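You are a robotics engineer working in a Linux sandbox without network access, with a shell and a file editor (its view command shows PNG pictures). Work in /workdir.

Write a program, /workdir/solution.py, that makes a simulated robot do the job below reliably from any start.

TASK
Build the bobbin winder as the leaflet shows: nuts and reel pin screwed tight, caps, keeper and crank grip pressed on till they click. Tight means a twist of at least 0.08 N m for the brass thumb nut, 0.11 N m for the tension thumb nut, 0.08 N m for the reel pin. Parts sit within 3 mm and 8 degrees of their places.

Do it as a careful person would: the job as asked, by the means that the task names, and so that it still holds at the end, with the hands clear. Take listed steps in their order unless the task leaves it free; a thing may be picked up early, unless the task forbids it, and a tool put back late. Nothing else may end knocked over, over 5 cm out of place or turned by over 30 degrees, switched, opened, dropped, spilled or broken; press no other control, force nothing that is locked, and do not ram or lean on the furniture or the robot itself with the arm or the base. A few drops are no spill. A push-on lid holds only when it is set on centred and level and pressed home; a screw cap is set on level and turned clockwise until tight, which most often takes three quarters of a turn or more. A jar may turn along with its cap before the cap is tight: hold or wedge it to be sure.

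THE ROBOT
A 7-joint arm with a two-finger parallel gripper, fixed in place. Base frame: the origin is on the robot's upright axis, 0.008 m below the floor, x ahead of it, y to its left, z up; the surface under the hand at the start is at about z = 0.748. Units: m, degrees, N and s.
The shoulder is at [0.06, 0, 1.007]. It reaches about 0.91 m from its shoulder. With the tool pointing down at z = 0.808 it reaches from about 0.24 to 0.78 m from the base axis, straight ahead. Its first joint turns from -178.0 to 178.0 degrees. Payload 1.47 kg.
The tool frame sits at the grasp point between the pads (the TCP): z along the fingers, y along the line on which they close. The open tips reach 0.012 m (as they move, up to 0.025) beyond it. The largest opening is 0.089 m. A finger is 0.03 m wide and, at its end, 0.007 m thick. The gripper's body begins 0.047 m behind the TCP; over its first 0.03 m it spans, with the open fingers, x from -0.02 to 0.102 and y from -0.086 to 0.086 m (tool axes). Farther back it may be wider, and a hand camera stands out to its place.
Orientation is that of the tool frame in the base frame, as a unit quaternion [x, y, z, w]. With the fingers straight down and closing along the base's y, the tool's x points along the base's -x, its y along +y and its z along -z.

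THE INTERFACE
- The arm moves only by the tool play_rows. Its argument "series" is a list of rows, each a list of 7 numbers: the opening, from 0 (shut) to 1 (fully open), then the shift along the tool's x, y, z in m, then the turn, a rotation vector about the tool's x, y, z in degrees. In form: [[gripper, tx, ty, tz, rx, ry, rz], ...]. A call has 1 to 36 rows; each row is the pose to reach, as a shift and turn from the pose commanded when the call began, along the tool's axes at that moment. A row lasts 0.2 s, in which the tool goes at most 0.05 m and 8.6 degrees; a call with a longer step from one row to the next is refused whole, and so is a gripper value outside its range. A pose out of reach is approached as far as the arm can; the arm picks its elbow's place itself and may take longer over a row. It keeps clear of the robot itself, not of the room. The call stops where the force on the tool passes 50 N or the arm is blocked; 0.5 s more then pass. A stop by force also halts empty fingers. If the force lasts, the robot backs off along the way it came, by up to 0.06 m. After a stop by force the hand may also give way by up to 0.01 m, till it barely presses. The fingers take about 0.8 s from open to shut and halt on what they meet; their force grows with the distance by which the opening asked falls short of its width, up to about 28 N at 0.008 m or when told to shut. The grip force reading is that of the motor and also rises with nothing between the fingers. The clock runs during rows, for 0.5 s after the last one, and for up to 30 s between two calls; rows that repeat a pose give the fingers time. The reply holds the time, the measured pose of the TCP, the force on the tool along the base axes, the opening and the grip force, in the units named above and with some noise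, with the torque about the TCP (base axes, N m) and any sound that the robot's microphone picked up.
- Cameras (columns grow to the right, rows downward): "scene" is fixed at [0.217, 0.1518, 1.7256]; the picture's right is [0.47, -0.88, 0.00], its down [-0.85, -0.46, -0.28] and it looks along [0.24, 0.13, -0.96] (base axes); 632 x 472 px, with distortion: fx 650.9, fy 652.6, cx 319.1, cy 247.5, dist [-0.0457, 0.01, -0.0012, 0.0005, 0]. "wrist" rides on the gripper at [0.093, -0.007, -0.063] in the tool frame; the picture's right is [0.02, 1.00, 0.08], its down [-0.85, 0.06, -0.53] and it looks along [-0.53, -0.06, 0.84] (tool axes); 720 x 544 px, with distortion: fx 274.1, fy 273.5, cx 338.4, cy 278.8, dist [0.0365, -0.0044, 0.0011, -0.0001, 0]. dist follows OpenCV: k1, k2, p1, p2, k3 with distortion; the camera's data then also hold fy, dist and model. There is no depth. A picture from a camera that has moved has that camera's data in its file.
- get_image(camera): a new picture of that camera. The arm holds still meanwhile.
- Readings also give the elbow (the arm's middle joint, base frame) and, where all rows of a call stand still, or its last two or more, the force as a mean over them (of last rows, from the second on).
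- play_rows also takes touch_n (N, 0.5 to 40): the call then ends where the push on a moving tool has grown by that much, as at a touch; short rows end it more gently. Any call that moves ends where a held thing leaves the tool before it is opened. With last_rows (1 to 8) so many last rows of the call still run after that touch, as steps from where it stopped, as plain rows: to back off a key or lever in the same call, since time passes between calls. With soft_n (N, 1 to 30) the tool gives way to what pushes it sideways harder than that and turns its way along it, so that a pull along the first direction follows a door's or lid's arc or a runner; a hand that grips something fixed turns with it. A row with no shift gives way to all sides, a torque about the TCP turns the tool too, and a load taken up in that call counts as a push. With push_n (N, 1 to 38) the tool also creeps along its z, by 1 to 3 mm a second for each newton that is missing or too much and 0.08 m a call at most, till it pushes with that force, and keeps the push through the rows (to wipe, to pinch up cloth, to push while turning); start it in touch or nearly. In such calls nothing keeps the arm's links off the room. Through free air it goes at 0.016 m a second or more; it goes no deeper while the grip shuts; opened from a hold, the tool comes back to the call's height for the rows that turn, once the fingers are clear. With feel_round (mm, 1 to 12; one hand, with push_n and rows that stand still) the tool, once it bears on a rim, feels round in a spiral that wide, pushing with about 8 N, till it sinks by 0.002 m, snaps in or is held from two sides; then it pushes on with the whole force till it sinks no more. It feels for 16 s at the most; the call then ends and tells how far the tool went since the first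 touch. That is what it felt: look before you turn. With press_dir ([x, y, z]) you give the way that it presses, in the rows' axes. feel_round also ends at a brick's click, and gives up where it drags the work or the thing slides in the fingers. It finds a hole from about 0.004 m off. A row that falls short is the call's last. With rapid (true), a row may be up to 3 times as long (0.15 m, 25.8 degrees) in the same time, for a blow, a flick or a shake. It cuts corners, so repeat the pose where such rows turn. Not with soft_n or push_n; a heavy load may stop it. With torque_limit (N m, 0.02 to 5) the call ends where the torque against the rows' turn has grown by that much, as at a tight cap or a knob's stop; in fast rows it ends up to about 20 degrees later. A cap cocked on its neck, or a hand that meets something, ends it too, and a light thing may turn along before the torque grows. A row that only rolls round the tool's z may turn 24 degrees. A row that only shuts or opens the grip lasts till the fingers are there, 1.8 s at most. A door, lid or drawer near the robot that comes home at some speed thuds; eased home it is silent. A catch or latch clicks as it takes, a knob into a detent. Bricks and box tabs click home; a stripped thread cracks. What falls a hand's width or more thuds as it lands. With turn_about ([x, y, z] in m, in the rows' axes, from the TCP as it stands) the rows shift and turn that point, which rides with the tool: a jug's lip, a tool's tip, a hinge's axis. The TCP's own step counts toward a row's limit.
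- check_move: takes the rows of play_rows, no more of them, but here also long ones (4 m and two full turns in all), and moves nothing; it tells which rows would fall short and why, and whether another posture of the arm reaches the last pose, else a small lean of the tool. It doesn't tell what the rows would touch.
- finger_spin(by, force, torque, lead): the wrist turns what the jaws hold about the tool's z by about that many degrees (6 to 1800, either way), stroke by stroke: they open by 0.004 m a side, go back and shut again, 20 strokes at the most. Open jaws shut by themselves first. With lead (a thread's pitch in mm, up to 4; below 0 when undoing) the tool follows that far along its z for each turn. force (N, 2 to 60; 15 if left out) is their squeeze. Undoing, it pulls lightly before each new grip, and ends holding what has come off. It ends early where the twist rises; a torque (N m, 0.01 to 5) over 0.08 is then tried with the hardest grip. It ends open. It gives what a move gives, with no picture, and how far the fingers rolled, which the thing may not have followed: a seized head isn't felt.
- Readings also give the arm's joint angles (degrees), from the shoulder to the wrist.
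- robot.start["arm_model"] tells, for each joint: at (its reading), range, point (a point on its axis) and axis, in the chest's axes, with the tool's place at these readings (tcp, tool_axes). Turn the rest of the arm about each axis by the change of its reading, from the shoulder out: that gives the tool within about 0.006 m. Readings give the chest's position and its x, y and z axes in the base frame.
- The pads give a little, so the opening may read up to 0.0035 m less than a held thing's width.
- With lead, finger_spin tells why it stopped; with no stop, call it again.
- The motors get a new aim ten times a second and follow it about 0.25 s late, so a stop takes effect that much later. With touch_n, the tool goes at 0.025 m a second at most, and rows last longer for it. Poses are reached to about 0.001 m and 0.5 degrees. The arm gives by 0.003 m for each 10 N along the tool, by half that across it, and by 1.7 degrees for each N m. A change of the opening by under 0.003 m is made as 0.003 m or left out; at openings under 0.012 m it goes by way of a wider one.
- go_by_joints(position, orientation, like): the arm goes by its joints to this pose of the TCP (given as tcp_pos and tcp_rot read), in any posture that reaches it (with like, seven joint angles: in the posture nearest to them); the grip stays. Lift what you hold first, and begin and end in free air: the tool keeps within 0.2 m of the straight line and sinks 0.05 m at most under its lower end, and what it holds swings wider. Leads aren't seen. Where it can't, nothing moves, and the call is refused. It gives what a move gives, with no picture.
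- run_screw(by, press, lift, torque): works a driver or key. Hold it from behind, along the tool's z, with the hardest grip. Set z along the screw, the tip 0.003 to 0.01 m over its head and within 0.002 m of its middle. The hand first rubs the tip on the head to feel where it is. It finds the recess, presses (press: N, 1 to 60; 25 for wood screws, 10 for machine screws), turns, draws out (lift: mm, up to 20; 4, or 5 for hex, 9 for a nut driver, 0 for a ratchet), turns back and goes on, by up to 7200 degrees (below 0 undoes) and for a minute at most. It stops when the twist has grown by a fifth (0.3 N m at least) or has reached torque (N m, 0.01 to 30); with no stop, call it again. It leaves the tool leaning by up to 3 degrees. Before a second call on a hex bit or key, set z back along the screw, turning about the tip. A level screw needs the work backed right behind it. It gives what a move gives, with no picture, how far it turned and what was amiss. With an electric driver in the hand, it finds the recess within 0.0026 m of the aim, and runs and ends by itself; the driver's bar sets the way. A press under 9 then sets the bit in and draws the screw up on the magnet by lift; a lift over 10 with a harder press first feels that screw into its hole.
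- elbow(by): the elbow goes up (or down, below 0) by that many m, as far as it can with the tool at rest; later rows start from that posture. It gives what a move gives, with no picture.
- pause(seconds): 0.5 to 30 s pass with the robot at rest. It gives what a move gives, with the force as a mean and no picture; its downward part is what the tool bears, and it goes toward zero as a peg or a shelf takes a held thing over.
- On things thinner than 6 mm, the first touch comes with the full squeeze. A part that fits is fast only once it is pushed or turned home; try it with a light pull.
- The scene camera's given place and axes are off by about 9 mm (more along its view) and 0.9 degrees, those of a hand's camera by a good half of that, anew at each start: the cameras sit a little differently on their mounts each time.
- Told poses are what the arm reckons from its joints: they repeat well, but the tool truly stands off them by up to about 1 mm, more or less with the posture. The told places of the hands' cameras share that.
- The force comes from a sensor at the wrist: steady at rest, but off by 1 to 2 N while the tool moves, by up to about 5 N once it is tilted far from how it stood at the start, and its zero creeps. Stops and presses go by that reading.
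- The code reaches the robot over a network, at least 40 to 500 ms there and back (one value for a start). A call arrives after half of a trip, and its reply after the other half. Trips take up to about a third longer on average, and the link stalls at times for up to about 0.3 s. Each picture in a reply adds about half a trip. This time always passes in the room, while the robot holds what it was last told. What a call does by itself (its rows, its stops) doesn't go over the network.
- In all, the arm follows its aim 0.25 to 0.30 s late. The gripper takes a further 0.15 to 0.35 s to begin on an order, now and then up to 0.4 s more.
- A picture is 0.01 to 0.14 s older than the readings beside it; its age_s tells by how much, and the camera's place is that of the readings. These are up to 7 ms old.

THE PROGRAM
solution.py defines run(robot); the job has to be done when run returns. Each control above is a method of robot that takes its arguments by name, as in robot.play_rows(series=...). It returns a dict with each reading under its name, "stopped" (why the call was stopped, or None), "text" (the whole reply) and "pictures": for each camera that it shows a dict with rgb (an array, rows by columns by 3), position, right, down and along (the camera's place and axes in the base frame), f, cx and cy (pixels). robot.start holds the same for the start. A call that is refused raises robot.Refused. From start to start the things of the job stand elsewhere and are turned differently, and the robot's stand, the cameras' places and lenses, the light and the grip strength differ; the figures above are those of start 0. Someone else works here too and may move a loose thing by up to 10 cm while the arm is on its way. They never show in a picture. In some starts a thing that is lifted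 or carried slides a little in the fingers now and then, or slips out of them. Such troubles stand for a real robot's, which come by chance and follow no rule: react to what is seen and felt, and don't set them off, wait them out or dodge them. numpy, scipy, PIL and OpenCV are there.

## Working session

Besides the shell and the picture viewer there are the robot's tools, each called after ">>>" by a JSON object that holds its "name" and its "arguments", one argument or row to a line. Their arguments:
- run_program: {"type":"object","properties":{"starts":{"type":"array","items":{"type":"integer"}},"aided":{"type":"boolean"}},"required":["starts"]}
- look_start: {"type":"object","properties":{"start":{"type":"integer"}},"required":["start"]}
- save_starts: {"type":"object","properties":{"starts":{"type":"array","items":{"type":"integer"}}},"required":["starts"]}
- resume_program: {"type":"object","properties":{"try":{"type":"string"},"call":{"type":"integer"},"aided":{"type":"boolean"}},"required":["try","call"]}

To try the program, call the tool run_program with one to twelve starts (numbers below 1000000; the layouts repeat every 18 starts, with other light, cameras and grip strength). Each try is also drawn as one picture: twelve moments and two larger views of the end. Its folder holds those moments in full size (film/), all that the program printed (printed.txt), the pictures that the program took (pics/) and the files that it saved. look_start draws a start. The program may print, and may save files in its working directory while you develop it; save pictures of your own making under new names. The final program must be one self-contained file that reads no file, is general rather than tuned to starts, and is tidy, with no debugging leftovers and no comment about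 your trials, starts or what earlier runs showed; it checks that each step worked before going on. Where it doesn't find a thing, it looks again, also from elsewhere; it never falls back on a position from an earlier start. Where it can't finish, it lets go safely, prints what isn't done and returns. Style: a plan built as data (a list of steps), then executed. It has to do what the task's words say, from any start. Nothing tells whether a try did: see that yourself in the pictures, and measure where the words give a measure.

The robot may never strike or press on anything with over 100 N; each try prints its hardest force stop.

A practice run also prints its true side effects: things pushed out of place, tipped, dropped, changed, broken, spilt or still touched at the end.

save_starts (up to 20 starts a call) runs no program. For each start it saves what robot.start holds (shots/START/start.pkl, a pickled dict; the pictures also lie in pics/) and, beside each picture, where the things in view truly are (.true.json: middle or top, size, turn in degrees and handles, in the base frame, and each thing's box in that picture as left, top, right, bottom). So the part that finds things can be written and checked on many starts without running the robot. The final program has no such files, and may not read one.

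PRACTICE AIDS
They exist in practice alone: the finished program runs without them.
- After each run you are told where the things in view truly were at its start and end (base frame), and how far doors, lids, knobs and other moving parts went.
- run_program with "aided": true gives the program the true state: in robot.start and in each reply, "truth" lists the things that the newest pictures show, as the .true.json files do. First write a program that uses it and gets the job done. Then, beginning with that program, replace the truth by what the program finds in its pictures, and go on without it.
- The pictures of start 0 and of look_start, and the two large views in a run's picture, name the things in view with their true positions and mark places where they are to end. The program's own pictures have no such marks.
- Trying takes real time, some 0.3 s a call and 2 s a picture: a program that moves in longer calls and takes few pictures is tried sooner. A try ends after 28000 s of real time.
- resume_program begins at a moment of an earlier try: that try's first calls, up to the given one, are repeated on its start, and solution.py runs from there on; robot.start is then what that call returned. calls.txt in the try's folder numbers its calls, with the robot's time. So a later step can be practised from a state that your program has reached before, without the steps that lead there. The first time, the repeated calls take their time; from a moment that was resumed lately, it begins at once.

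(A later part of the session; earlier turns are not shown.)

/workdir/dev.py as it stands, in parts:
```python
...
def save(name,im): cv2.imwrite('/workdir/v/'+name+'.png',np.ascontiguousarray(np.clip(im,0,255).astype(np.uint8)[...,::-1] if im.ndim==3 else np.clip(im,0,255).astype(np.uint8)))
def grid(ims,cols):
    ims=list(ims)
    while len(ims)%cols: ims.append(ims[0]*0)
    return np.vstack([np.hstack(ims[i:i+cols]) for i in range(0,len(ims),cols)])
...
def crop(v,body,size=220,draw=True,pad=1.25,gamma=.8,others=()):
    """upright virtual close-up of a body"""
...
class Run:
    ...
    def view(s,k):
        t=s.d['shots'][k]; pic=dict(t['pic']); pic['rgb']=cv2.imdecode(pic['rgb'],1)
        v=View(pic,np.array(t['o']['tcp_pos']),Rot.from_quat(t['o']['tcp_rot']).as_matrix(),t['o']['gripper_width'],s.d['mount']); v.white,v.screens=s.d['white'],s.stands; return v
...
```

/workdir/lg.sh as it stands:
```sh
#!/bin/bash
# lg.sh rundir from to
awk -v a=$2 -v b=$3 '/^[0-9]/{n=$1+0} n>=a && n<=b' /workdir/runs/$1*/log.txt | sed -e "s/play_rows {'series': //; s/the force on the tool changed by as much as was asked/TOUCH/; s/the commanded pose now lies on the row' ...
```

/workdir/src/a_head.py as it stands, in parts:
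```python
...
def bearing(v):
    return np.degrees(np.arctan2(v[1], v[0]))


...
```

```bash
cd /workdir && cat src/d_shape.py dev.py
```

```text
class Shape:
    """A turned part: its section as (radius, height, finish) in mm, from its underside outward, up and over the top."""

    def __init__(self, *section):
        self.corners = np.array([row[:2] for row in section], float)
        self.finishes = [row[2] for row in section[1:]]
        self.sides = np.diff(self.corners, axis=0)
        self.normals = unit(self.sides[:, ::-1] * [1, -1])
        self.radius, self.height = self.corners.max(0)

    @cached_property
    def hull(self):
        """Points all over the surface, about 3 mm apart."""
        rings = np.vstack([corner + np.outer(np.arange(0, 1, 3.5 / max(np.hypot(*side), 3.5)), side)
                           for corner, side in zip(self.corners, self.sides)])
        return np.array([r * level(a) + z * UP for r, z in rings for a in np.linspace(0, 360, int(2 * r) + 3)[1:]])

    def hits(self, starts, directions):
        """For each ray and each face, the distance at which it meets the face (infinite if it doesn't)."""
        p, v = starts[:, None], directions[:, None]
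        outward, upward = self.normals.T
        gap = (self.normals * self.corners[:-1]).sum(1) - upward * p[..., 2]
        slope = upward * v[..., 2]
        a = outward ** 2 * (v[..., :2] ** 2).sum(-1) - slope ** 2
        b = outward ** 2 * (p * v)[..., :2].sum(-1) + gap * slope
        c = outward ** 2 * (p[..., :2] ** 2).sum(-1) - gap ** 2
        root = np.sqrt(np.maximum(b * b - a * c, 0))
        t = np.stack([-b - root, -b + root]) / np.where(np.abs(a) < 1e-12, 1e-12, a)
        r = np.hypot(p[..., 0] + t * v[..., 0], p[..., 1] + t * v[..., 1]) - self.corners[:-1, 0]
        z = p[..., 2] + t * v[..., 2] - self.corners[:-1, 1]
        along = (r * self.sides[:, 0] + z * self.sides[:, 1]) / (self.sides ** 2).sum(1)
        met = (np.abs(r * outward + z * upward) < 1e-3) & (along >= 0) & (along <= 1) & (t > 0.3)
        return np.where(met, t, np.inf).min(0)

    def in_sight(self, points, eye):
        return np.isinf(self.hits(points, unit(eye - points))).all(1)

    def edges(self, eye):
        """Points and directions of the edges seen from an eye in the plane y = 0."""
        counts = np.clip(4 * self.corners[1:-1, 0], 8, 56).astype(int)
        k = np.repeat(np.arange(1, len(self.corners) - 1), counts)
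        angle = np.concatenate([(np.arange(n) + 0.5) * 2 * np.pi / n for n in counts])
        r, z = self.corners[k].T
        toward = np.column_stack([eye[0] * np.cos(angle) - r, eye[2] - z])
        before, after = (self.normals[k - 1] * toward).sum(1) > 0, (self.normals[k] * toward).sum(1) > 0
        finishes = np.array(self.finishes)
        sharp = ((self.normals[k - 1] * self.normals[k]).sum(1) < 0.6) | (finishes[k - 1] != finishes[k])
        drawn = (before != after) | (before & sharp)
        points = [np.column_stack([r * np.cos(angle), r * np.sin(angle), z])[drawn]]
        tangents = [np.column_stack([-np.sin(angle), np.cos(angle), 0 * z])[drawn]]
        for corner, side, (outward, upward) in zip(self.corners, self.sides, self.normals):
            cosine = (corner[0] - upward * (eye[2] - corner[1]) / max(outward, 0.1)) / max(eye[0], 1e-6)
            if outward > 0.9 and abs(cosine) < 1 and side[1] > 2.5:
                n = int(np.clip(side[1] * eye[0] / np.linalg.norm(eye) / 1.3, 1, 24))
                r, z = (corner + side * ((np.arange(n) + 0.5) / n)[:, None]).T
                for sine in np.sqrt(1 - cosine ** 2) * np.array([-1, 1]):
                    points.append(np.column_stack([r * cosine, r * sine, z]))
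                    tangents.append(np.tile(unit([side[0] * cosine, side[0] * sine, side[1]]), (n, 1)))
        points, tangents = np.vstack(points), np.vstack(tangents)
        seen = self.in_sight(points, eye)
        return points[seen], tangents[seen]

    def faces(self, eye):
        """Points spread evenly over what is seen from the eye, and the face that each lies on."""
        middle = np.array([0, 0, self.height / 2])
        toward = unit(eye - middle)
        rise = np.array([-toward[2], 0, toward[0]])
        half = self.radius * abs(toward[2]) + self.height / 2 * toward[0]
        pitch = np.sqrt(half * self.radius) / 6
        a, b = np.meshgrid(np.arange(pitch / 2 - half, half, pitch), np.arange(pitch / 2 - self.radius, self.radius, pitch))
        rays = unit(middle + np.outer(a, rise) + np.outer(b, [0, 1, 0]) - eye)
        distances = self.hits(np.tile(eye, (len(rays), 1)), rays)
        met = np.isfinite(distances).any(1)
        return eye + rays[met] * distances[met].min(1)[:, None], distances[met].argmin(1)


def ring(bore, radius, height, finish):
    return Shape((bore, 2), (bore, 0, "bore"), (radius, 0, finish), (radius, height, finish), (bore, height, finish),
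                 (bore, 2, "bore"))


def cap(bore, radius, height, chamfer, finish):
    return Shape((0, 7), (bore, 7, "bore"), (bore, 0, "bore"), (radius, 0, finish), (radius, height - 1.1 * chamfer, finish),
                 (radius - chamfer, height, finish), (0, height, finish))


def post(radius, height):
    return Shape((0, 0), (radius, 0, "steel"), (radius, height - 1.7, "steel"), (radius - 0.9, height, "steel"),
                 (0, height, "steel"))


SHAPES = {
    "spacer collar": ring(3.15, 7, 7.9, "white"),
    "spindle pulley": Shape((0, 9), (3.1, 9, "bore"), (3.1, 0, "bore"), (8.9, 0, "brass"), (8.9, 11.8, "brass"),
                            (2.75, 11.8, "brass"), (2.75, 30.3, "chrome"), (1.9, 32, "steel"), (0, 32, "steel")),
    "idler wheel": Shape((3.1, 2), (3.1, 0, "bore"), (13, 0, "steel"), (17, 0, "orange"), (18, 1.8, "orange"),
                         (18, 8.1, "orange"), (17, 9.9, "orange"), (13, 9.9, "orange"), (7, 9.9, "steel"),
                         (7, 14, "steel"), (3.1, 14, "steel"), (3.1, 2, "bore")),
    "hand wheel": Shape((3.1, 2), (3.1, 0, "bore"), (31.9, 0, "chrome"), (31.9, 8.7, "chrome"), (30.7, 10, "steel"),
                        (29.4, 10, "steel"), (9, 10, "green"), (9, 19.6, "chrome"), (3.1, 19.6, "steel"), (3.1, 2, "bore")),
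    "idler cap": cap(3, 7, 12, 1.5, "red"),
    "brass thumb nut": ring(3, 8.9, 10.7, "brass"),
    "crank grip": Shape((0, 16), (2.6, 16, "bore"), (2.6, 0, "bore"), (7, 0, "wood"), (7, 23.6, "wood"),
                        (5.2, 25.7, "wood"), (0, 25.7, "wood")),
    "bobbin": Shape((3, 2), (3, 0, "bore"), (10.2, 0, "steel"), (10.2, 0.8, "steel"), (8.6, 0.8, "steel"),
                    (8.6, 10.9, "purple"), (10.2, 10.9, "steel"), (10.2, 11.7, "steel"), (3, 11.7, "steel"), (3, 2, "bore")),
    "bobbin keeper": cap(2.8, 6.5, 13, 1.3, "white"),
    "tension disc": Shape((3.2, 1), (3.2, 0, "chrome"), (6, 0, "steel"), (12, 1.4, "steel"), (6, 3, "steel"),
                          (3.2, 3, "steel"), (3.2, 1, "chrome")),
    "tension spring": ring(4.8, 6.3, 11.8, "steel"),
    "tension thumb nut": ring(3.1, 10.95, 11, "black"),
    "reel pin": Shape((0, 0), (2.9, 0, "steel"), (2.9, 6.5, "steel"), (7.9, 6.5, "steel"), (7.9, 14.7, "chrome"),
                      (3, 14.7, "steel"), (3, 73, "chrome"), (2.1, 74.7, "steel"), (0, 74.7, "steel")),
    "felt washer": Shape((3.1, 2), (3.1, 0, "chrome"), (13.9, 0, "red"), (13.9, 3.9, "red"), (3.1, 3.9, "red"),
                         (3.1, 2, "chrome")),
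    "thread reel": Shape((3.4, 2), (3.4, 0, "bore"), (16, 0, "white"), (16, 2.5, "white"), (15, 2.5, "white"),
                         (15, 44.4, "purple"), (16, 44.4, "white"), (16, 46.8, "white"), (3.4, 46.8, "white"),
                         (3.4, 2, "bore")),
    "reel cap": cap(3, 10, 12, 1.3, "blue"),
    "pin holder": ring(3.3, 9.3, 7.5, "wood"),
    "wheel post": post(3, 37),
    "idler post": post(3, 30.3),
    "spindle post": post(3, 16.8),
    "tension post": Shape((0, 0), (8, 0, "black"), (8, 7.7, "black"), (2.9, 7.7, "black"), (2.9, 33.6, "steel"),
                          (1.9, 35.5, "steel"), (0, 35.5, "steel")),
    "reel boss": ring(3.1, 9, 7.5, "black"),
    "crank pin": post(2.4, 15.9),
}


class Body(namedtuple("Body", "name foot axis scale")):
    """A part at a place: the middle of its underside and the direction of its top."""

    @property
    def shape(self):
        return SHAPES[self.name]

    @property
    def radius(self):
        return self.shape.radius * MM * self.scale

    @property
    def height(self):
        return self.shape.height * MM * self.scale

    @property
    def middle(self):
        return self.foot + self.axis * self.height / 2

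    @property
    def tilt(self):
        return np.degrees(np.arccos(np.clip(self.axis[2], -1, 1)))

    def posed(self, middle, axis=None):
        axis = self.axis if axis is None else unit(axis)
        return self._replace(foot=middle - axis * self.height / 2, axis=axis)

    def flipped(self):
        return self.posed(self.middle, -self.axis)

    def at(self, height):
        """The point on the axis at that nominal height."""
        return self.foot + self.axis * height * MM * self.scale

    def moved(self, p, R):
        return self._replace(foot=p + R @ self.foot, axis=R @ self.axis)

    def within(self, p, R):
        return self._replace(foot=(self.foot - p) @ R, axis=self.axis @ R)

    def hull(self):
        return self.foot + MM * self.scale * self.shape.hull @ self.seen_from(self.foot + [1, 2, 3])[0].T

    def seen_from(self, eye):
        """The part's axes, turned toward the eye, and the eye in them in nominal mm."""
        side = unit(np.cross(self.axis, eye - self.foot + [1e-7, 2e-7, 0]))
        axes = np.column_stack([np.cross(side, self.axis), side, self.axis])
        return axes, (eye - self.foot) @ axes / (MM * self.scale)

    def hides(self, eye, points):
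        axes, local_eye = self.seen_from(eye)
        local = np.reshape(points - self.foot, (-1, 3)) @ axes / (MM * self.scale)
        return ~self.shape.in_sight(local, local_eye).reshape(np.shape(points)[:-1])

    def edges(self, eye):
        axes, local_eye = self.seen_from(eye)
        points, tangents = self.shape.edges(local_eye)
        return self.foot + MM * self.scale * points @ axes.T, tangents @ axes.T

    def faces(self, eye):
        axes, local_eye = self.seen_from(eye)
        points, faces = self.shape.faces(local_eye)
        return self.foot + MM * self.scale * points @ axes.T, faces


def trace_edges(view, body, reach):
    """The body's edge points that are in view, the directions across them, and how far off and how strong the edges are."""
    points, tangents = body.edges(view.eye)
    pixels, normals = view.across(points, tangents)
    shown = view.sees(points, 4)
    points, pixels, normals = points[shown], pixels[shown], normals[shown]
    offsets = np.arange(-reach - 1.5, reach + 1.51, 0.5)
    colours = np.sqrt(view.sample(pixels[:, None] + normals[:, None] * offsets[:, None]) + 10)
    slope = np.linalg.norm(colours[:, 4:] + colours[:, 3:-1] - colours[:, 1:-3] - colours[:, :-4], axis=2) / 3
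    offsets = offsets[2:-2]
    crest = slope >= ndimage.maximum_filter1d(slope, 3, axis=1)
    chosen = (slope * crest * np.exp(-(offsets / reach) ** 2)).argmax(1)
    shift, strength = peaks_along(slope * (np.abs(np.arange(len(offsets)) - chosen[:, None]) <= 1), offsets)
    return points, normals, shift, strength


def fit_body(views, body, shifts, turns=(), reaches=(3, 2, 1.5)):
    """Shifts a body along, and turns it about, the given vectors till its edges lie on those in the pictures.

    A vector's length tells how far off the body may be that way."""
    shifts, turns = np.reshape(shifts, (-1, 3)), np.reshape(turns, (-1, 3))
    total = np.zeros(len(shifts) + len(turns))
    for reach in reaches:
        rows, misses, weights = [np.zeros((0, len(total)))], [[]], [[]]
        for view in views:
            points, normals, miss, strength = trace_edges(view, body, reach)
            moves = np.concatenate([shifts[:, None] + 0 * points, np.cross(turns[:, None], points - body.middle)])
            rows.append(((view.project(points + 0.01 * moves) - view.project(points)) * normals).sum(-1).T / 0.01)
            misses.append(miss)
            weights.append(np.clip(strength / 0.8, 0, 1) ** 2)
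        rows, misses, weights = np.vstack(rows), np.concatenate(misses), np.concatenate(weights)
        change = np.zeros(len(total))
        for _ in range(5):
            weighted = rows.T * weights / (1 + ((misses - rows @ change) / (0.35 * reach)) ** 2)
            change = np.linalg.solve(weighted @ rows + 2 * np.eye(len(total)), weighted @ misses - 2 * total)
        total += change
        body = body.posed(body.middle + change[:len(shifts)] @ shifts,
                          Rot.from_rotvec(change[len(shifts):] @ turns).apply(body.axis))
    return body
import glob,pickle,json,sys,time,os
for _f in sorted(glob.glob('/workdir/src/*.py')): exec(compile(open(_f).read(),_f,'exec'))
np.set_printoptions(precision=2,suppress=True,linewidth=200)
def load(run):
    d=pickle.load(open(run+'/shots.pkl','rb'))
    vs=[View(s['pic'],np.array(s['o']['tcp_pos']),Rot.from_quat(s['o']['tcp_rot']).as_matrix(),s['o']['gripper_width']) for s in d['shots'] if s['cam']=='wrist']
    return vs,d
def save(name,im): cv2.imwrite('/workdir/v/'+name+'.png',np.ascontiguousarray(np.clip(im,0,255).astype(np.uint8)[...,::-1] if im.ndim==3 else np.clip(im,0,255).astype(np.uint8)))
def grid(ims,cols):
    ims=list(ims)
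    while len(ims)%cols: ims.append(ims[0]*0)
    return np.vstack([np.hstack(ims[i:i+cols]) for i in range(0,len(ims),cols)])
def survey(i): return load(glob.glob(f'/workdir/runs/00[56]_start{i}')[0])
def cal(i):
    d=pickle.load(open(glob.glob(f'/workdir/runs/00[56]_start{i}')[0]+'/shots.pkl','rb')); b,m=pickle.load(open('/workdir/cal.pkl','rb'))[i]
    vs=[View(s['pic'],np.array(s['o']['tcp_pos']),Rot.from_quat(s['o']['tcp_rot']).as_matrix(),s['o']['gripper_width'],m) for s in d['shots']]
    return vs,d,Base(*b)
def crop(v,body,size=220,draw=True,pad=1.25,gamma=.8,others=()):
    """upright virtual close-up of a body"""
    m=body.middle; f=unit(m-v.eye); r=unit(np.cross(f,UP+1e-3*v.axes[:,1])); d=np.cross(f,r); h=np.hypot(body.radius,body.height/2)*pad+.002
    a=(np.arange(size)+.5)/size*2-1; P=m+h*(a[None,:,None]*r+a[:,None,None]*d)
    im=cv2.remap(v.rgb,v.project(P).astype(np.float32),None,cv2.INTER_CUBIC); im=(255*(im/255.)**gamma).astype(np.uint8)
    if draw:
        for b,col in zip([body,*others],[(0,255,0),(255,0,255),(0,255,255),(255,255,0)]*3):
            p,_=b.edges(v.eye); p=p[v.shows(v.project(p))]; q=p-v.eye; q=v.eye+q*((m-v.eye)@f/(q@f))[:,None]-m
            for x,y in zip(q@r,q@d): cv2.circle(im,(int((x/h+1)*size/2),int((y/h+1)*size/2)),1,col,-1)
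    return im
def label(im,t,y=12):
    im=np.ascontiguousarray(im); cv2.putText(im,str(t),(2,y),0,.4,(0,0,0),3); cv2.putText(im,str(t),(2,y),0,.4,(255,255,0),1); return im
def nearest(vs,p,n):
    return sorted([v for v in vs if v.shows(v.project(p[None]),25)[0]],key=lambda v:np.linalg.norm(v.eye-p))[:n]
def truth_bodies(d,b):
    out=[]
    for name,ts in d['truth'].items():
        if name not in SHAPES: continue
        for t in ts:
            c=np.array(t['centre']); c[2]+=b.table-d['truth']['winder base'][0]['foot_top_z'][0]
            if any(o.name==name and np.linalg.norm((o.middle-c)[:2])<.006 for o,_ in out): continue
            B=Body(name,c,UP,b.scale)
            B=B._replace(foot=c-UP*t['size'][2]/2) if name=='hand wheel' else B.posed(c)
            out.append((B,t))
    return out
def scene(i):
    vs,d,b=cal(i); vs=vs[1:18]; L=pickle.load(open('/workdir/leaf.pkl','rb')); lf=Stand(*L[i]); w=paper_colour(vs,lf)
    st=[lf]+find_neighbours(vs,lf)
    for v in vs: v.white,v.screens=w,st
    return vs,d,b,st
WANT=['spacer collar']*2+['tension disc']+list(OUTLINES)
def rundir(n,start=''): return sorted(glob.glob(f'/workdir/runs/{n:03d}_start{start}'+('*' if start=='' else '')))[0]
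class Run:
    def __init__(s,n,start=''):
        s.d=d=pickle.load(open(rundir(n,start)+'/shots.pkl','rb')); s.base=Base(*d['base']); s.stands=[Stand(*t) for t in d['stands']]
        s.loose=[Body(*t) for t in d['loose']]; s.fitted=[Body(*t) for t in d['fitted']]; s.n=len(d['shots'])
    def view(s,k):
        t=s.d['shots'][k]; pic=dict(t['pic']); pic['rgb']=cv2.imdecode(pic['rgb'],1)
        v=View(pic,np.array(t['o']['tcp_pos']),Rot.from_quat(t['o']['tcp_rot']).as_matrix(),t['o']['gripper_width'],s.d['mount']); v.white,v.screens=s.d['white'],s.stands; return v
    def views(s,a=0,b=None): return [s.view(k) for k in range(s.n)[a:b]]
```

```bash
cd /workdir && cat src/g_find.py; sed -n 1,45p src/e_base.py
```

```text
# Bounds on hue (degrees), saturation, and brightness against the paper's: nothing fits outside the outer two of four.
ANY = (-999, -998, 998, 999)
FINISHES = {
    "white": (ANY, (-1, 0, 0.16, 0.32), (0.35, 0.65, 8, 9)),
    "steel": (ANY, (-1, 0, 0.14, 0.30), (0.25, 0.42, 8, 9)),
    "black": (ANY, (-1, 0, 0.24, 0.42), (-1, 0, 0.45, 0.70)),
    "bore": (ANY, ANY, (-1, 0, 0.35, 0.75)),
    "brass": ((29, 37, 48, 56), (0.45, 0.62, 8, 9), ANY),
    "orange": ((0, 6, 16, 22), (0.40, 0.55, 8, 9), ANY),
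    "red": ((-18, -10, 8, 16), (0.40, 0.55, 8, 9), ANY),
    "green": ((125, 142, 165, 180), (0.10, 0.25, 8, 9), ANY),
    "blue": ((195, 205, 225, 238), (0.30, 0.50, 8, 9), ANY),
    "purple": ((240, 255, 290, 310), (0.05, 0.18, 8, 9), ANY),
    "timber": ((8, 18, 45, 55), (0.15, 0.28, 8, 9), ANY),
    "wood": ((19, 24, 33, 38), (0.30, 0.40, 0.60, 0.72), (0.25, 0.40, 8, 9)),
}
# The outline by which a part is spotted, as (radius, height, finish): when upright, and when it lies on its side.
OUTLINES = {
    "spacer collar": ((7, 7.9, "white"), (6, 4, "white")),
    "spindle pulley": ((8.9, 11.8, "brass"), (7.5, 6, "brass")),
    "idler wheel": ((18, 8, "orange"), (18, 5, "orange")),
    "hand wheel": ((29.4, 10, "green"), (29.4, 5, "green")),
    "idler cap": ((6.8, 11, "red"), (6.5, 6, "red")),
    "brass thumb nut": ((8.9, 10.7, "brass"), (7, 5.4, "brass")),
    "crank grip": ((6.8, 24, "wood"), (7, 12.8, "wood")),
    "bobbin": ((10.2, 11.7, "steel"), (7, 5.8, "purple")),
    "bobbin keeper": ((6.3, 12, "white"), (6.5, 6.5, "white")),
    "tension disc": ((12, 1.5, "steel"), (12, 1.5, "steel")),
    "tension spring": ((6.3, 11.8, "steel"), (6, 5.9, "steel")),
    "tension thumb nut": ((10.95, 11, "black"), (8, 5.5, "black")),
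    "reel pin": ((7.9, 14.7, "steel"), (6, 10.6, "steel")),
    "felt washer": ((13.9, 3.9, "red"), (13.9, 2, "red")),
    "thread reel": ((16, 46.8, "white"), (15, 23.4, "purple")),
    "reel cap": ((9.8, 11, "blue"), (8, 6, "blue")),
    "pin holder": ((9.3, 7.5, "wood"), (8, 4, "wood")),
}
CAPS = ("idler cap", "bobbin keeper", "reel cap", "crank grip")
EITHER_WAY_UP = ("spacer collar", "brass thumb nut", "bobbin", "tension disc", "tension spring", "tension thumb nut",
                 "felt washer", "thread reel")
BOARD = 5.5
HOLDERS = {"tension disc": (13.0,), "felt washer": (13.0,), "reel pin": (7.5,)}
Sighting = namedtuple("Sighting", "score body")


def in_hsv(colours):
    hsv = cv2.cvtColor(np.reshape(colours, (-1, 1, 3)).astype(np.float32), cv2.COLOR_RGB2HSV).reshape(np.shape(colours))
    hsv[..., 0] = (hsv[..., 0] + 40) % 360 - 40
    return hsv


def likeness(hsv, finish):
    match = np.ones(hsv.shape[:-1], np.float32)
    for channel, bounds in enumerate(FINISHES[finish]):
        if bounds is not ANY:
            match *= np.interp(hsv[..., channel], bounds, (0, 1, 1, 0))
    return match


def best_views(views, point, count=4):
    fineness = np.array([view.fineness(point[None])[0] for view in views])
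    return [views[k] for k in np.argsort(-fineness)[:count] if fineness[k] > 0.35 * fineness.max()]


def edge_agreement(view, points, tangents, shifts):
    """How well the picture's edges run along these, in their weakest quarters above all."""
    pixels, normals = view.across(points, tangents)
    x, y = normals.T
    xx, xy, yy = np.moveaxis(view.sample(view.project(points + shifts[:, None]), view.slopes), -1, 0)
    along = ((x * x - y * y) * (xx - yy) + 4 * x * y * xy) / (xx + yy + 0.12)
    spread = np.linalg.svd(pixels - pixels.mean(0), full_matrices=False)[0]
    quarter = np.round(bearing(spread.T) / 90) % 4
    return np.exp(np.mean([np.log(np.maximum(along[:, quarter == k].mean(1), 0.03)) for k in set(quarter)], 0))


def colour_agreement(view, body, shifts):
    points, faces = body.faces(view.eye)
    finishes = np.array(body.shape.finishes)[faces]
    told = view.sees(points) & (finishes != "chrome")
    if not told.any():
        return np.zeros(len(shifts))
    hsv = in_hsv(view.sample(view.project(points[told] + shifts[:, None])) / view.white)
    matches = [likeness(hsv[:, finishes[told] == finish], finish) for finish in set(finishes[told])]
    match = np.average([m.mean(1) for m in matches], 0, [np.sqrt(m.shape[1]) for m in matches])
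    if body.name in CAPS and body.axis @ unit(view.eye - body.middle) > 0.5:
        axes = body.seen_from(view.eye)[0]
        crown = body.foot + body.height * body.axis + 2 * MM * np.array([level(a) for a in range(0, 360, 45)]) @ axes.T
        rough = view.sample(view.project(crown + shifts[:, None]), view.slopes) @ [1, 0, 1]
        match *= (0.4 / (rough + 0.4)).mean(1)
    return match


def agreement(views, body, shifts=np.zeros((1, 3))):
    """For each shift of a body, how well its edges and its colours agree with the pictures, from 0 to 1."""
    edge, colour, total = np.zeros(len(shifts)), np.zeros(len(shifts)), 1e-6
    for view in views:
        points, tangents = body.edges(view.eye)
        seen = view.sees(points)
        if seen.sum() >= 8:
            weight = seen.mean() ** 2
            edge += weight * edge_agreement(view, points[seen], tangents[seen], shifts)
            colour += weight * colour_agreement(view, body, shifts)
            total += weight
    return edge * colour / total ** 2


class Plan:
    """A region as seen from straight above, blended from all views, in focus at any chosen height."""

    def __init__(self, views, middle, heading, half_sizes, allowed, ground):
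        self.views, self.allowed, self.ground, self.layers = views, allowed, ground, {}
        self.coarse = Chart(middle, heading, half_sizes, 8 * MM)
        self.size = tuple(8 * n for n in self.coarse.shape[::-1])

    def point(self, index):
        return self.coarse.point((np.asarray(index) - 3.5) / 8)

    def blend(self, height):
        points, colours, total = self.coarse.points + height * MM * UP, 0.0, 1e-9
        for view in self.views:
            weight = cv2.erode(view.fineness(points).astype(np.float32), np.ones((3, 3))) ** 4
            weight, pixels = (cv2.resize(m, self.size) for m in (weight, view.project(points).astype(np.float32)))
            colours = colours + weight[..., None] * cv2.remap(view.pixels, pixels, None, cv2.INTER_LINEAR)
            total = total + weight[..., None]
        return colours / total

    def layer(self, height):
        """Colours, and the strength and direction of edges, at that height (mm)."""
        height = 2 * round(height / 2)
        if height not in self.layers:
            colours = self.blend(height)
            xx, xy, yy = np.moveaxis(slopes_of(colours), -1, 0)
            edges = np.stack([xx - yy, 2 * xy]) / (xx + yy + 0.06)
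            self.layers[height] = in_hsv(colours / self.views[0].white).astype(np.float16), edges.astype(np.float16)
        return [stored.astype(np.float32) for stored in self.layers[height]]

    def discs(self, radius, height, finish):
        """How much each place looks like the middle of a disc of that radius (mm), height and finish."""
        hsv, edges = self.layer(height)
        y, x = np.indices((2 * int(radius) + 5,) * 2) - int(radius) - 2.0
        r, angle = np.hypot(x, y), np.arctan2(y, x)
        rim, face = ramp(np.abs(r - radius), 1.2, 0), 1.0 * (r < radius - 0.3) * (r > 0.72 * radius)
        roundness = sum(cv2.filter2D(edge, -1, rim * wave(2 * angle) / rim.sum()) for edge, wave in zip(edges, (np.cos, np.sin)))
        return np.maximum(roundness, 0) * cv2.filter2D(likeness(hsv, finish), -1, face / face.sum())

    def peaks(self, radius, heights, finish):
        """The places that look most like such a disc at any of the heights, the best first."""
        best = np.max([self.discs(radius, height, finish) for height in heights], 0)
        spots = np.argwhere((best == cv2.dilate(best, np.ones((11, 11)))) & (best > 0.015))
        places = self.point(spots[np.argsort(-best[tuple(spots.T)])])
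        return places[self.allowed(places)]


class Board(namedtuple("Board", "middle heading half_sizes")):
    def beyond(self, points):
        """How far points lie outside the board, as seen from above."""
        return (np.abs((points - self.middle) @ turn(UP, self.heading))[..., :2] - self.half_sizes).max(-1)


def find_boards(plan):
    """The two boards, told by their grain, which runs across the table's, and then by their edges."""
    colours = plan.blend(BOARD)
    xx, _, yy = np.moveaxis(cv2.blur(slopes_of(cv2.GaussianBlur(colours, (0, 0), 1.2)), (7, 7)), -1, 0)
    grain = ((xx - yy) / (xx + yy + 1e-4) + 1) * likeness(in_hsv(colours / plan.views[0].white), "timber")
    image = np.dstack([np.sqrt(colours + 10), 0.6 * grain])
    fill, boards = cv2.blur(grain, (125, 290), borderType=cv2.BORDER_CONSTANT), []
    for _ in range(2):
        middle, fits = np.array(np.unravel_index(fill.argmax(), fill.shape)), []
        fill[:, max(middle[1] - 200, 0):middle[1] + 200] = -9
        offsets = np.moveaxis(np.mgrid[-190:191, -95:96], 0, -1)
        for yaw in np.arange(-12, 12.1, 0.5):
            index = (middle + offsets @ turn(UP, yaw)[:2, :2].T)[..., ::-1].astype(np.float32)
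            patch = cv2.remap(image, index, None, cv2.INTER_LINEAR)
            sides, score = [], 0.0
            for profile, sizes in ((np.median(patch[:, 45:-45], 1), (260, 325)), (np.median(patch[65:-65], 0), (112, 145))):
                step = np.sqrt(np.linalg.norm(ndimage.gaussian_filter1d(profile, 1.2, axis=0, order=1), axis=1))
                onset = np.clip(15 * ndimage.gaussian_filter1d(profile[:, 3], 8, order=1), -0.4, 0.4)
                pairs = np.tril(np.triu((step * onset)[:, None] - step * onset, sizes[0]), sizes[1])
                sides.append(np.array(np.unravel_index(pairs.argmax(), pairs.shape)) - len(step) // 2)
                score += pairs.max() / sizes[0]
            centre = plan.point(middle + turn(UP, yaw)[:2, :2] @ np.mean(sides, 1))
            fits.append((score, Board(centre, bearing(plan.coarse.axes[:, 0]) + yaw, np.ptp(sides, axis=1) * MM / 2)))
        boards.append(max(fits, key=lambda fit: fit[0])[1])
    return boards


def lattice(*stations):
    return np.array(list(itertools.product(*stations)), float) * MM


def slide(views, body, shifts):
    """The best of these shifts of a body."""
    rates = agreement(views, body, shifts)
    return Sighting(rates.max(), body.posed(body.middle + shifts[rates.argmax()]))


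def settle(views, body, turning=0.0):
    """Fits a roughly placed body to the pictures and rates it."""
    views = best_views(views, body.middle)
    across = np.linalg.svd(body.axis[None])[2][1:]
    body = fit_body(views, body, np.eye(3) * MM, turning * across if turning else ())
    return Sighting(agreement(views, body)[0], body)


def hole_end_first(views, body):
    """Turns a lying cap round unless its foot is the end that shows a dark hole."""
    def darkness(cap):
        total, weights = 0.0, 0.3
        for view in views:
            axes, eye = cap.seen_from(view.eye)
            weight = (ramp(unit(eye)[2], -0.25, -0.7) * view.fineness(cap.foot[None])[0]) ** 2
            circle = np.array([level(angle) for angle in range(0, 360, 30)]) @ axes.T * MM * cap.scale
            hole, rim = (np.median(view.from_above(cap.foot + radius * circle)[0].sum(1)) for radius in (1.2, 4.8))
            total, weights = total + weight * (0.85 - hole / (rim + 1)), weights + weight
        return total / weights

    return max(body, body.flipped(), key=darkness)


def spot_upright(plan, name, scale, count):
    radius, height, finish = OUTLINES[name][0]
    supports = scale * np.array((0, BOARD) + HOLDERS.get(name, ()))
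    tries = []
    for place in plan.peaks(scale * radius, scale * height + np.r_[supports, scale * PLATE[2]], finish)[:count]:
        ground = (plan.ground(place) - place[2]) / MM
        shifts = lattice(np.arange(-4.5, 4.6, 1.5), np.arange(-4.5, 4.6, 1.5), [ground] if ground > 2 * BOARD else supports)
        tries.append(slide(best_views(plan.views, place), Body(name, place, UP, scale), shifts))
    return [settle(plan.views, body) for score, body in tries if score > 0.1]


def spot_fallen(plan, name, scale, places, tilts):
    """Looks at these places for a part that lies or leans."""
    height = OUTLINES[name][1][1]
    corners, sightings = SHAPES[name].corners - [0, height], []
    for place in places:
        views, tries = best_views(plan.views, place, 3), []
        grounds = (plan.ground(place + lattice((-8, 8), (-8, 8), [0])) - place[2]) / MM
        shifts = lattice(np.arange(-9, 9.1, 1.5), np.arange(-3, 3.1, 1.5), np.unique(np.linspace(min(grounds), max(grounds), 3)))
        for tilt, yaw in itertools.product(np.radians(tilts), range(0, 360, 20)):
            if yaw == 0 or np.sin(tilt) > 0.05:
                axis = np.cos(tilt) * UP + np.sin(tilt) * level(yaw)
                rest = (corners @ [np.sin(tilt), -np.cos(tilt)]).max()
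                body = Body(name, place + scale * MM * (rest * UP - height * axis), axis, scale)
                tries.append(slide(views, body, shifts @ turn(UP, yaw).T))
        tries.sort(key=lambda sighting: -sighting.score)
        sightings += [settle(plan.views, body, 0.1 * (body.tilt < 179)) for _, body in tries[:4]]
    return sightings


def share_out(sightings, wanted, least=0.15):
    """Gives each wanted name a place of its own, so that the sum of the scores is the highest."""
    places = []
    for sighting in sorted(sightings, key=lambda s: -s.score * np.sqrt(s.body.radius)):
        body = sighting.body
        place = next((p for p in places if apart(p[0].body.middle, body.middle) < 0.8 * (p[0].body.radius + body.radius)), None)
        if place:
            place.append(sighting)
        elif sighting.score > least:
            places.append([sighting])
    table = [[max((s for s in place if s.body.name == name), key=lambda s: s.score, default=Sighting(0.0, None))
              for place in places] for name in wanted]
    scores = np.array([[s.score for s in row] for row in table]).reshape(len(wanted), len(places))
    return [table[i][j] for i, j in zip(*linear_sum_assignment(scores ** 2, maximize=True)) if scores[i, j] > least]


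# The winder's base, in mm at the kit's nominal size: x along the plate, z up from the plate's top.
PLATE = np.array([110.0, 42.0, 14.3])
GOLD_LINE = (106.0, 37.55)
POSTS = {"wheel post": (-70.15, 0.1, 0), "idler post": (-19.15, 0.1, 0), "spindle post": (8.65, 0.1, 0),
         "tension post": (48.0, -17.9, 0), "reel boss": (86.05, 16.05, 0)}
CRANK_THROW = 23.1


class Base(namedtuple("Base", "top yaw scale")):
    """The middle of the plate's top, its heading, and the size of this kit against the nominal one."""

    def place(self, local):
        return self.top + self.scale * MM * np.asarray(local, float) @ turn(UP, self.yaw).T

    @property
    def table(self):
        return self.top[2] - PLATE[2] * MM * self.scale

    def beyond(self, points):
        """How far points lie outside the plate, as seen from above."""
        return (np.abs((points - self.top) @ turn(UP, self.yaw)) - PLATE * MM * self.scale)[..., :2].max(-1)

    def post(self, name):
        return Body(name, self.place(POSTS[name]), UP, self.scale)

    def gold_line(self):
        a, b = GOLD_LINE
        long = [(x, side * b, 0, 1, 0, 0) for side in (-1, 1) for x in np.linspace(5 - a, a - 5, 50)]
        short = [(side * a, y, 0, 0, 1, 0) for side in (-1, 1) for y in np.linspace(5 - b, b - 5, 24)]
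        line = np.array(long + short, float)
        return self.place(line[:, :3]), line[:, 3:] @ turn(UP, self.yaw).T


def trace_gold_line(view, base, reach):
    """Which points of the plate's gold line are found within reach pixels, where, and the directions across it."""
    pixels, normals = view.across(*base.gold_line())
    offsets = np.arange(-reach - 3, reach + 3.01, 0.5)
    colours = view.sample(pixels[:, None] + normals[:, None] * offsets[:, None])
    warm = colours @ [0.5, 0.5, -0.5]
    sides = np.maximum(np.roll(warm, 6, 1), np.roll(warm, -6, 1))
    ridge = -4 * ndimage.gaussian_filter1d(warm, 2, axis=1, order=2) * (warm > sides)
    shift, strength = peaks_along(ridge[:, 6:-6], offsets[6:-6])
    shown = view.shows(pixels, 5)
```

```bash
cd /workdir && ls runs/017_start12; cat runs/017_start12/printed.txt; grep -n '^#' runs/017_start12/log.txt | grep -v found | cut -c1-150; ./lg.sh 017 385 415 220
```

```text
calls.txt
film
film.png
log.txt
pics
printed.txt
shots.pkl
solution.py
missing [] calls 52 cpu 18
crank grip: the crank pin was not seen
crank grip: the crank pin was not seen
crank grip: the crank pin was not seen
crank grip: the crank pin was not seen
FAILED the crank grip could not be fitted
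real 963 cpu 26
73:# STEP spacer collar
83:# inhand (np.float64(0.13453488985084186), np.float64(0.0009176079234147715))
86:# left -0.416873682752672
90:# onpost 0.7916186627288537 0.0
91:# STEP spacer collar
101:# inhand (np.float64(0.20764339515800115), np.float64(0.0008878717556722427))
106:# left -0.11660149859016311
110:# onpost 0.7218356508210086 1.0
111:# STEP spacer collar
121:# inhand (np.float64(0.22130908628197682), np.float64(-2.5240093298354436e-06))
124:# left -1.2530215385206933
128:# onpost 0.5499741850192328 -0.5
129:# STEP spindle pulley
139:# inhand (np.float64(0.5022779604635491), np.float64(-0.00020097184677702552))
142:# left 0.05856256219038958
146:# onpost 0.6244747678825545 -0.5
147:# STEP hand wheel
163:# inhand (np.float64(0.6069353500413452), np.float64(0.0009227909016488106))
170:# left 18.959613750089254
174:# onpost 1.1786302460725797 0.0
175:# STEP idler wheel
185:# inhand (np.float64(0.676557255393288), np.float64(-0.00038081204637108916))
188:# left -0.04135413755834705
192:# onpost 0.7670915440740589 -0.5
199:# STEP brass thumb nut
209:# inhand (np.float64(0.4683691265780794), np.float64(-0.0005362219243405256))
212:# left 7.190868210230739
402:# tight 2318.503233761572 0.22 4
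406:# onpost 0.72617579726582 0.0
407:# STEP idler cap
417:# inhand (np.float64(0.5118242985456531), np.float64(-9.133558602788359e-05))
426:# left 1.920070570285315
436:# pressed [0.36 0.36 0.13] [-5.  -3.6 24.2]
441:# onpost 0.6342404809687799 4.0
442:# STEP crank grip
385 t736 (2,[.0,.0,-.0,-.0144,.0,.0,.0])} [.437,.3237,.8335] F [-.1,-.2,.1] T [.01,-.03,.01] w .0 22.3 joints allow a turn about the tool's z of: [100.0,-290.0]
386 t738 (3,[.2605,.0,.0,.0,.0,.0,.0])} [.4372,.3237,.8333] F [-.1,.1,.3] T [-.02,-.02,.0] w .0227 .0 mean force: [-.24,-.14,.28] joints allow a turn about the tool's z of: [100.0,-290.0]
387 PIC 50
# onpost .6342404809687799 4.0
# STEP crank grip
388 t743 (22,[.2605,-.0285,-.0037,-.0252,-.1688,.0733,-166.1432])} [.4183,.3449,.8587] F [-.2,-.1,.4] T [.0,-.04,.01] w .0227 .0 joints allow a turn about the tool's z of: [260.0,-100.0]
389 t745 (4,[.2605,.0044,-.001,.0228,-.0517,.2529,-24.0013])} [.4151,.348,.8353] F [-.4,-.3,.1] T [.04,-.08,.01] w .0227 .0 joints allow a turn about the tool's z of: [290.0,-80.0]
390 PIC 51
391 t750 (22,[.2605,.019,.0116,-.0232,-.0283,-.1629,163.6868])} [.4037,.3671,.8584] F [-.5,-.1,.6] T [.0,-.09,.02] w .0227 .0 joints allow a turn about the tool's z of: [120.0,-270.0]
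392 t753 (7,[.2605,-.0038,-.0051,.0225,.0589,.102,46.2189])} [.4015,.3739,.836] F [.1,.5,.3] T [-.07,-.01,.01] w .0227 .1 joints allow a turn about the tool's z of: [70.0,-320.0]
393 PIC 52
394 t754 (3,[.2605,-.0002,.0,-.0346,.0,.0,.0])} [.4016,.373,.8715] F [-.2,-.1,.4] T [.0,-.05,.01] w .0227 .0 joints allow a turn about the tool's z of: [70.0,-290.0]
395 t760 (22,[.2605,.0196,.0017,-.0001,-.4417,.0627,-162.9359])} [.41,.3556,.8702] F [.0,-.2,.3] T [.02,-.02,.01] w .0227 .1 joints allow a turn about the tool's z of: [230.0,-160.0]
396 t762 (8,[.2605,-.0057,.0011,.0343,.0914,.3413,-46.6038])} [.4119,.35,.8366] F [-.2,-.2,.4] T [.02,-.05,.01] w .0227 .0 joints allow a turn about the tool's z of: [290.0,-80.0]
397 PIC 53
398 t767 (22,[.2605,.0187,.0118,-.022,.0287,.1624,163.1241])} [.4018,.37,.858] F [.1,-.3,.2] T [.05,-.01,.01] w .0227 .1 joints allow a turn about the tool's z of: [120.0,-270.0]
399 t770 (7,[.2605,-.004,-.0045,.0221,.0747,.3651,46.6739])} [.3994,.3752,.8371] F [-.2,.0,-.1] T [.0,-.05,.02] w .0227 .1 joints allow a turn about the tool's z of: [70.0,-320.0]
400 PIC 54
401 t771 (3,[.2605,.0001,-.0,-.0335,.0,.0,.0])} [.3983,.3753,.8701] F [.0,-.5,.4] T [.07,-.02,.0] w .0227 .0 joints allow a turn about the tool's z of: [70.0,-290.0]
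402 t776 (22,[.2605,.0224,.0004,.0,.161,-.0977,-163.2571])} [.4099,.3551,.87] F [.0,.3,.2] T [-.05,-.06,.02] w .0227 .0 joints allow a turn about the tool's z of: [240.0,-120.0]
403 t779 (8,[.2605,-.0055,.0012,.0341,-.0305,-.1138,-46.7649])} [.4119,.3504,.8356] F [-.3,-.1,.0] T [.02,-.05,.01] w .0227 .0 joints allow a turn about the tool's z of: [290.0,-80.0]
404 PIC 55
405 t784 (22,[.2605,.0186,.0115,-.023,.199,-.0243,163.3193])} [.4021,.3692,.8595] F [-.2,-.4,.1] T [.06,-.06,.01] w .0227 .1 joints allow a turn about the tool's z of: [120.0,-270.0]
406 t786 (7,[.2605,-.0048,-.005,.0236,.0158,.2631,46.7879])} [.3988,.3755,.8351] F [-.1,.1,.3] T [-.01,-.04,.02] w .0227 .1 joints allow a turn about the tool's z of: [70.0,-320.0]
407 PIC 56
408 t788 (3,[.2605,.0002,-.0,-.0355,.0,.0,.0])} [.3984,.375,.8709] F [-.2,-.2,.3] T [.02,-.04,.01] w .0227 .0 joints allow a turn about the tool's z of: [70.0,-290.0]
409 t793 (22,[.2605,.0221,.0003,.0001,.4428,-.0637,-163.4557])} [.4088,.3565,.8711] F [-.2,.2,.1] T [-.03,-.05,.0] w .0227 .0 joints allow a turn about the tool's z of: [240.0,-120.0]
410 t796 (8,[.2605,-.0071,.0018,.0352,.3414,-.0915,-46.7648])} [.4129,.3496,.8356] F [.1,.1,-.2] T [-.02,-.02,.01] w .0227 .1 joints allow a turn about the tool's z of: [290.0,-80.0]
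411 PIC 57
412 t801 (22,[.2605,.0198,.0116,-.0229,-.369,.2111,163.2329])} [.401,.3698,.8585] F [.0,-.1,-.3] T [.0,-.03,.01] w .0227 .0 joints allow a turn about the tool's z of: [120.0,-240.0]
413 t803 (7,[.2605,-.0036,-.0048,.0226,-.1021,.059,46.9018])} [.3994,.3757,.8364] F [.0,-.2,.6] T [.03,-.03,.01] w .0227 .1 joints allow a turn about the tool's z of: [70.0,-320.0]
414 PIC 58
415 t805 (3,[.2605,.0001,-.0001,-.0342,.0,.0,.0])} [.3988,.3758,.8704] F [.2,.5,-.1] T [-.08,.01,.01] w .0227 .0 joints allow a turn about the tool's z of: [70.0,-290.0]
```

```bash
cd /workdir && cat > t15.py <<'E'
from dev import *
r=Run(17)
wheel=[b for b in r.fitted if b.name=='hand wheel'][0]
pin=[b for b in r.fitted if b.name=='crank pin'][0]
print(bearing(pin.foot-wheel.foot), r.base.yaw)
ims=[]
for k in range(r.n):
    t=r.d['shots'][k]
    w=[x for x in (t['truth'] or []) if x['name']=='hand wheel']
    if w and k>25: print(k,t['n'],w[0].get('turn'),w[0].get('yaw'),w[0]['centre'], [kk for kk in w[0]][:12] if k==26 else '')
for k in (51,52):
    v=r.view(k); ims.append(crop(v,wheel,440,others=[pin]))
save('a',grid(ims,2))
E
python3 t15.py
```

```text
-40.83873438468787 316.1146192239573
26 69 None -46.0 [0.433, 0.464, 0.758] ['name', 'centre', 'size', 'yaw', 'tilt', 'foot_top_z']
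27 75 None -46.0 [0.433, 0.464, 0.758] 
28 82 None -46.0 [0.433, 0.464, 0.758] 
29 85 None -46.0 [0.433, 0.464, 0.758] 
30 91 None -46.0 [0.433, 0.464, 0.758] 
31 96 None -46.0 [0.433, 0.464, 0.758] 
32 99 None -46.0 [0.433, 0.464, 0.758] 
33 105 None -46.0 [0.433, 0.464, 0.758] 
34 110 None -46.0 [0.433, 0.464, 0.758] 
35 113 None -46.0 [0.433, 0.464, 0.758] 
36 116 None -46.0 [0.433, 0.464, 0.758] 
37 119 None -46.0 [0.433, 0.464, 0.758] 
38 125 None -43.0 [0.402, 0.36, 0.818] 
39 134 None -41.0 [0.402, 0.361, 0.778] 
40 137 None -41.0 [0.402, 0.361, 0.778] 
41 143 None -41.0 [0.402, 0.361, 0.778] 
42 148 None -41.0 [0.402, 0.361, 0.778] 
43 151 None -41.0 [0.402, 0.361, 0.778] 
44 154 None -41.0 [0.402, 0.361, 0.778] 
45 157 None -41.0 [0.402, 0.361, 0.778] 
46 163 None -41.0 [0.402, 0.361, 0.778] 
47 357 None -37.0 [0.402, 0.361, 0.778] 
48 360 None -37.0 [0.402, 0.361, 0.778] 
49 366 None -37.0 [0.402, 0.361, 0.778] 
50 387 None -37.0 [0.402, 0.361, 0.778] 
51 390 None -37.0 [0.402, 0.361, 0.778] 
52 393 None -37.0 [0.402, 0.361, 0.778] 
53 397 None -37.0 [0.402, 0.361, 0.778] 
54 400 None -37.0 [0.402, 0.361, 0.778] 
55 404 None -37.0 [0.402, 0.361, 0.778] 
56 407 None -37.0 [0.402, 0.361, 0.778] 
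57 411 None -37.0 [0.402, 0.361, 0.778] 
58 414 None -37.0 [0.402, 0.361, 0.778] 
```

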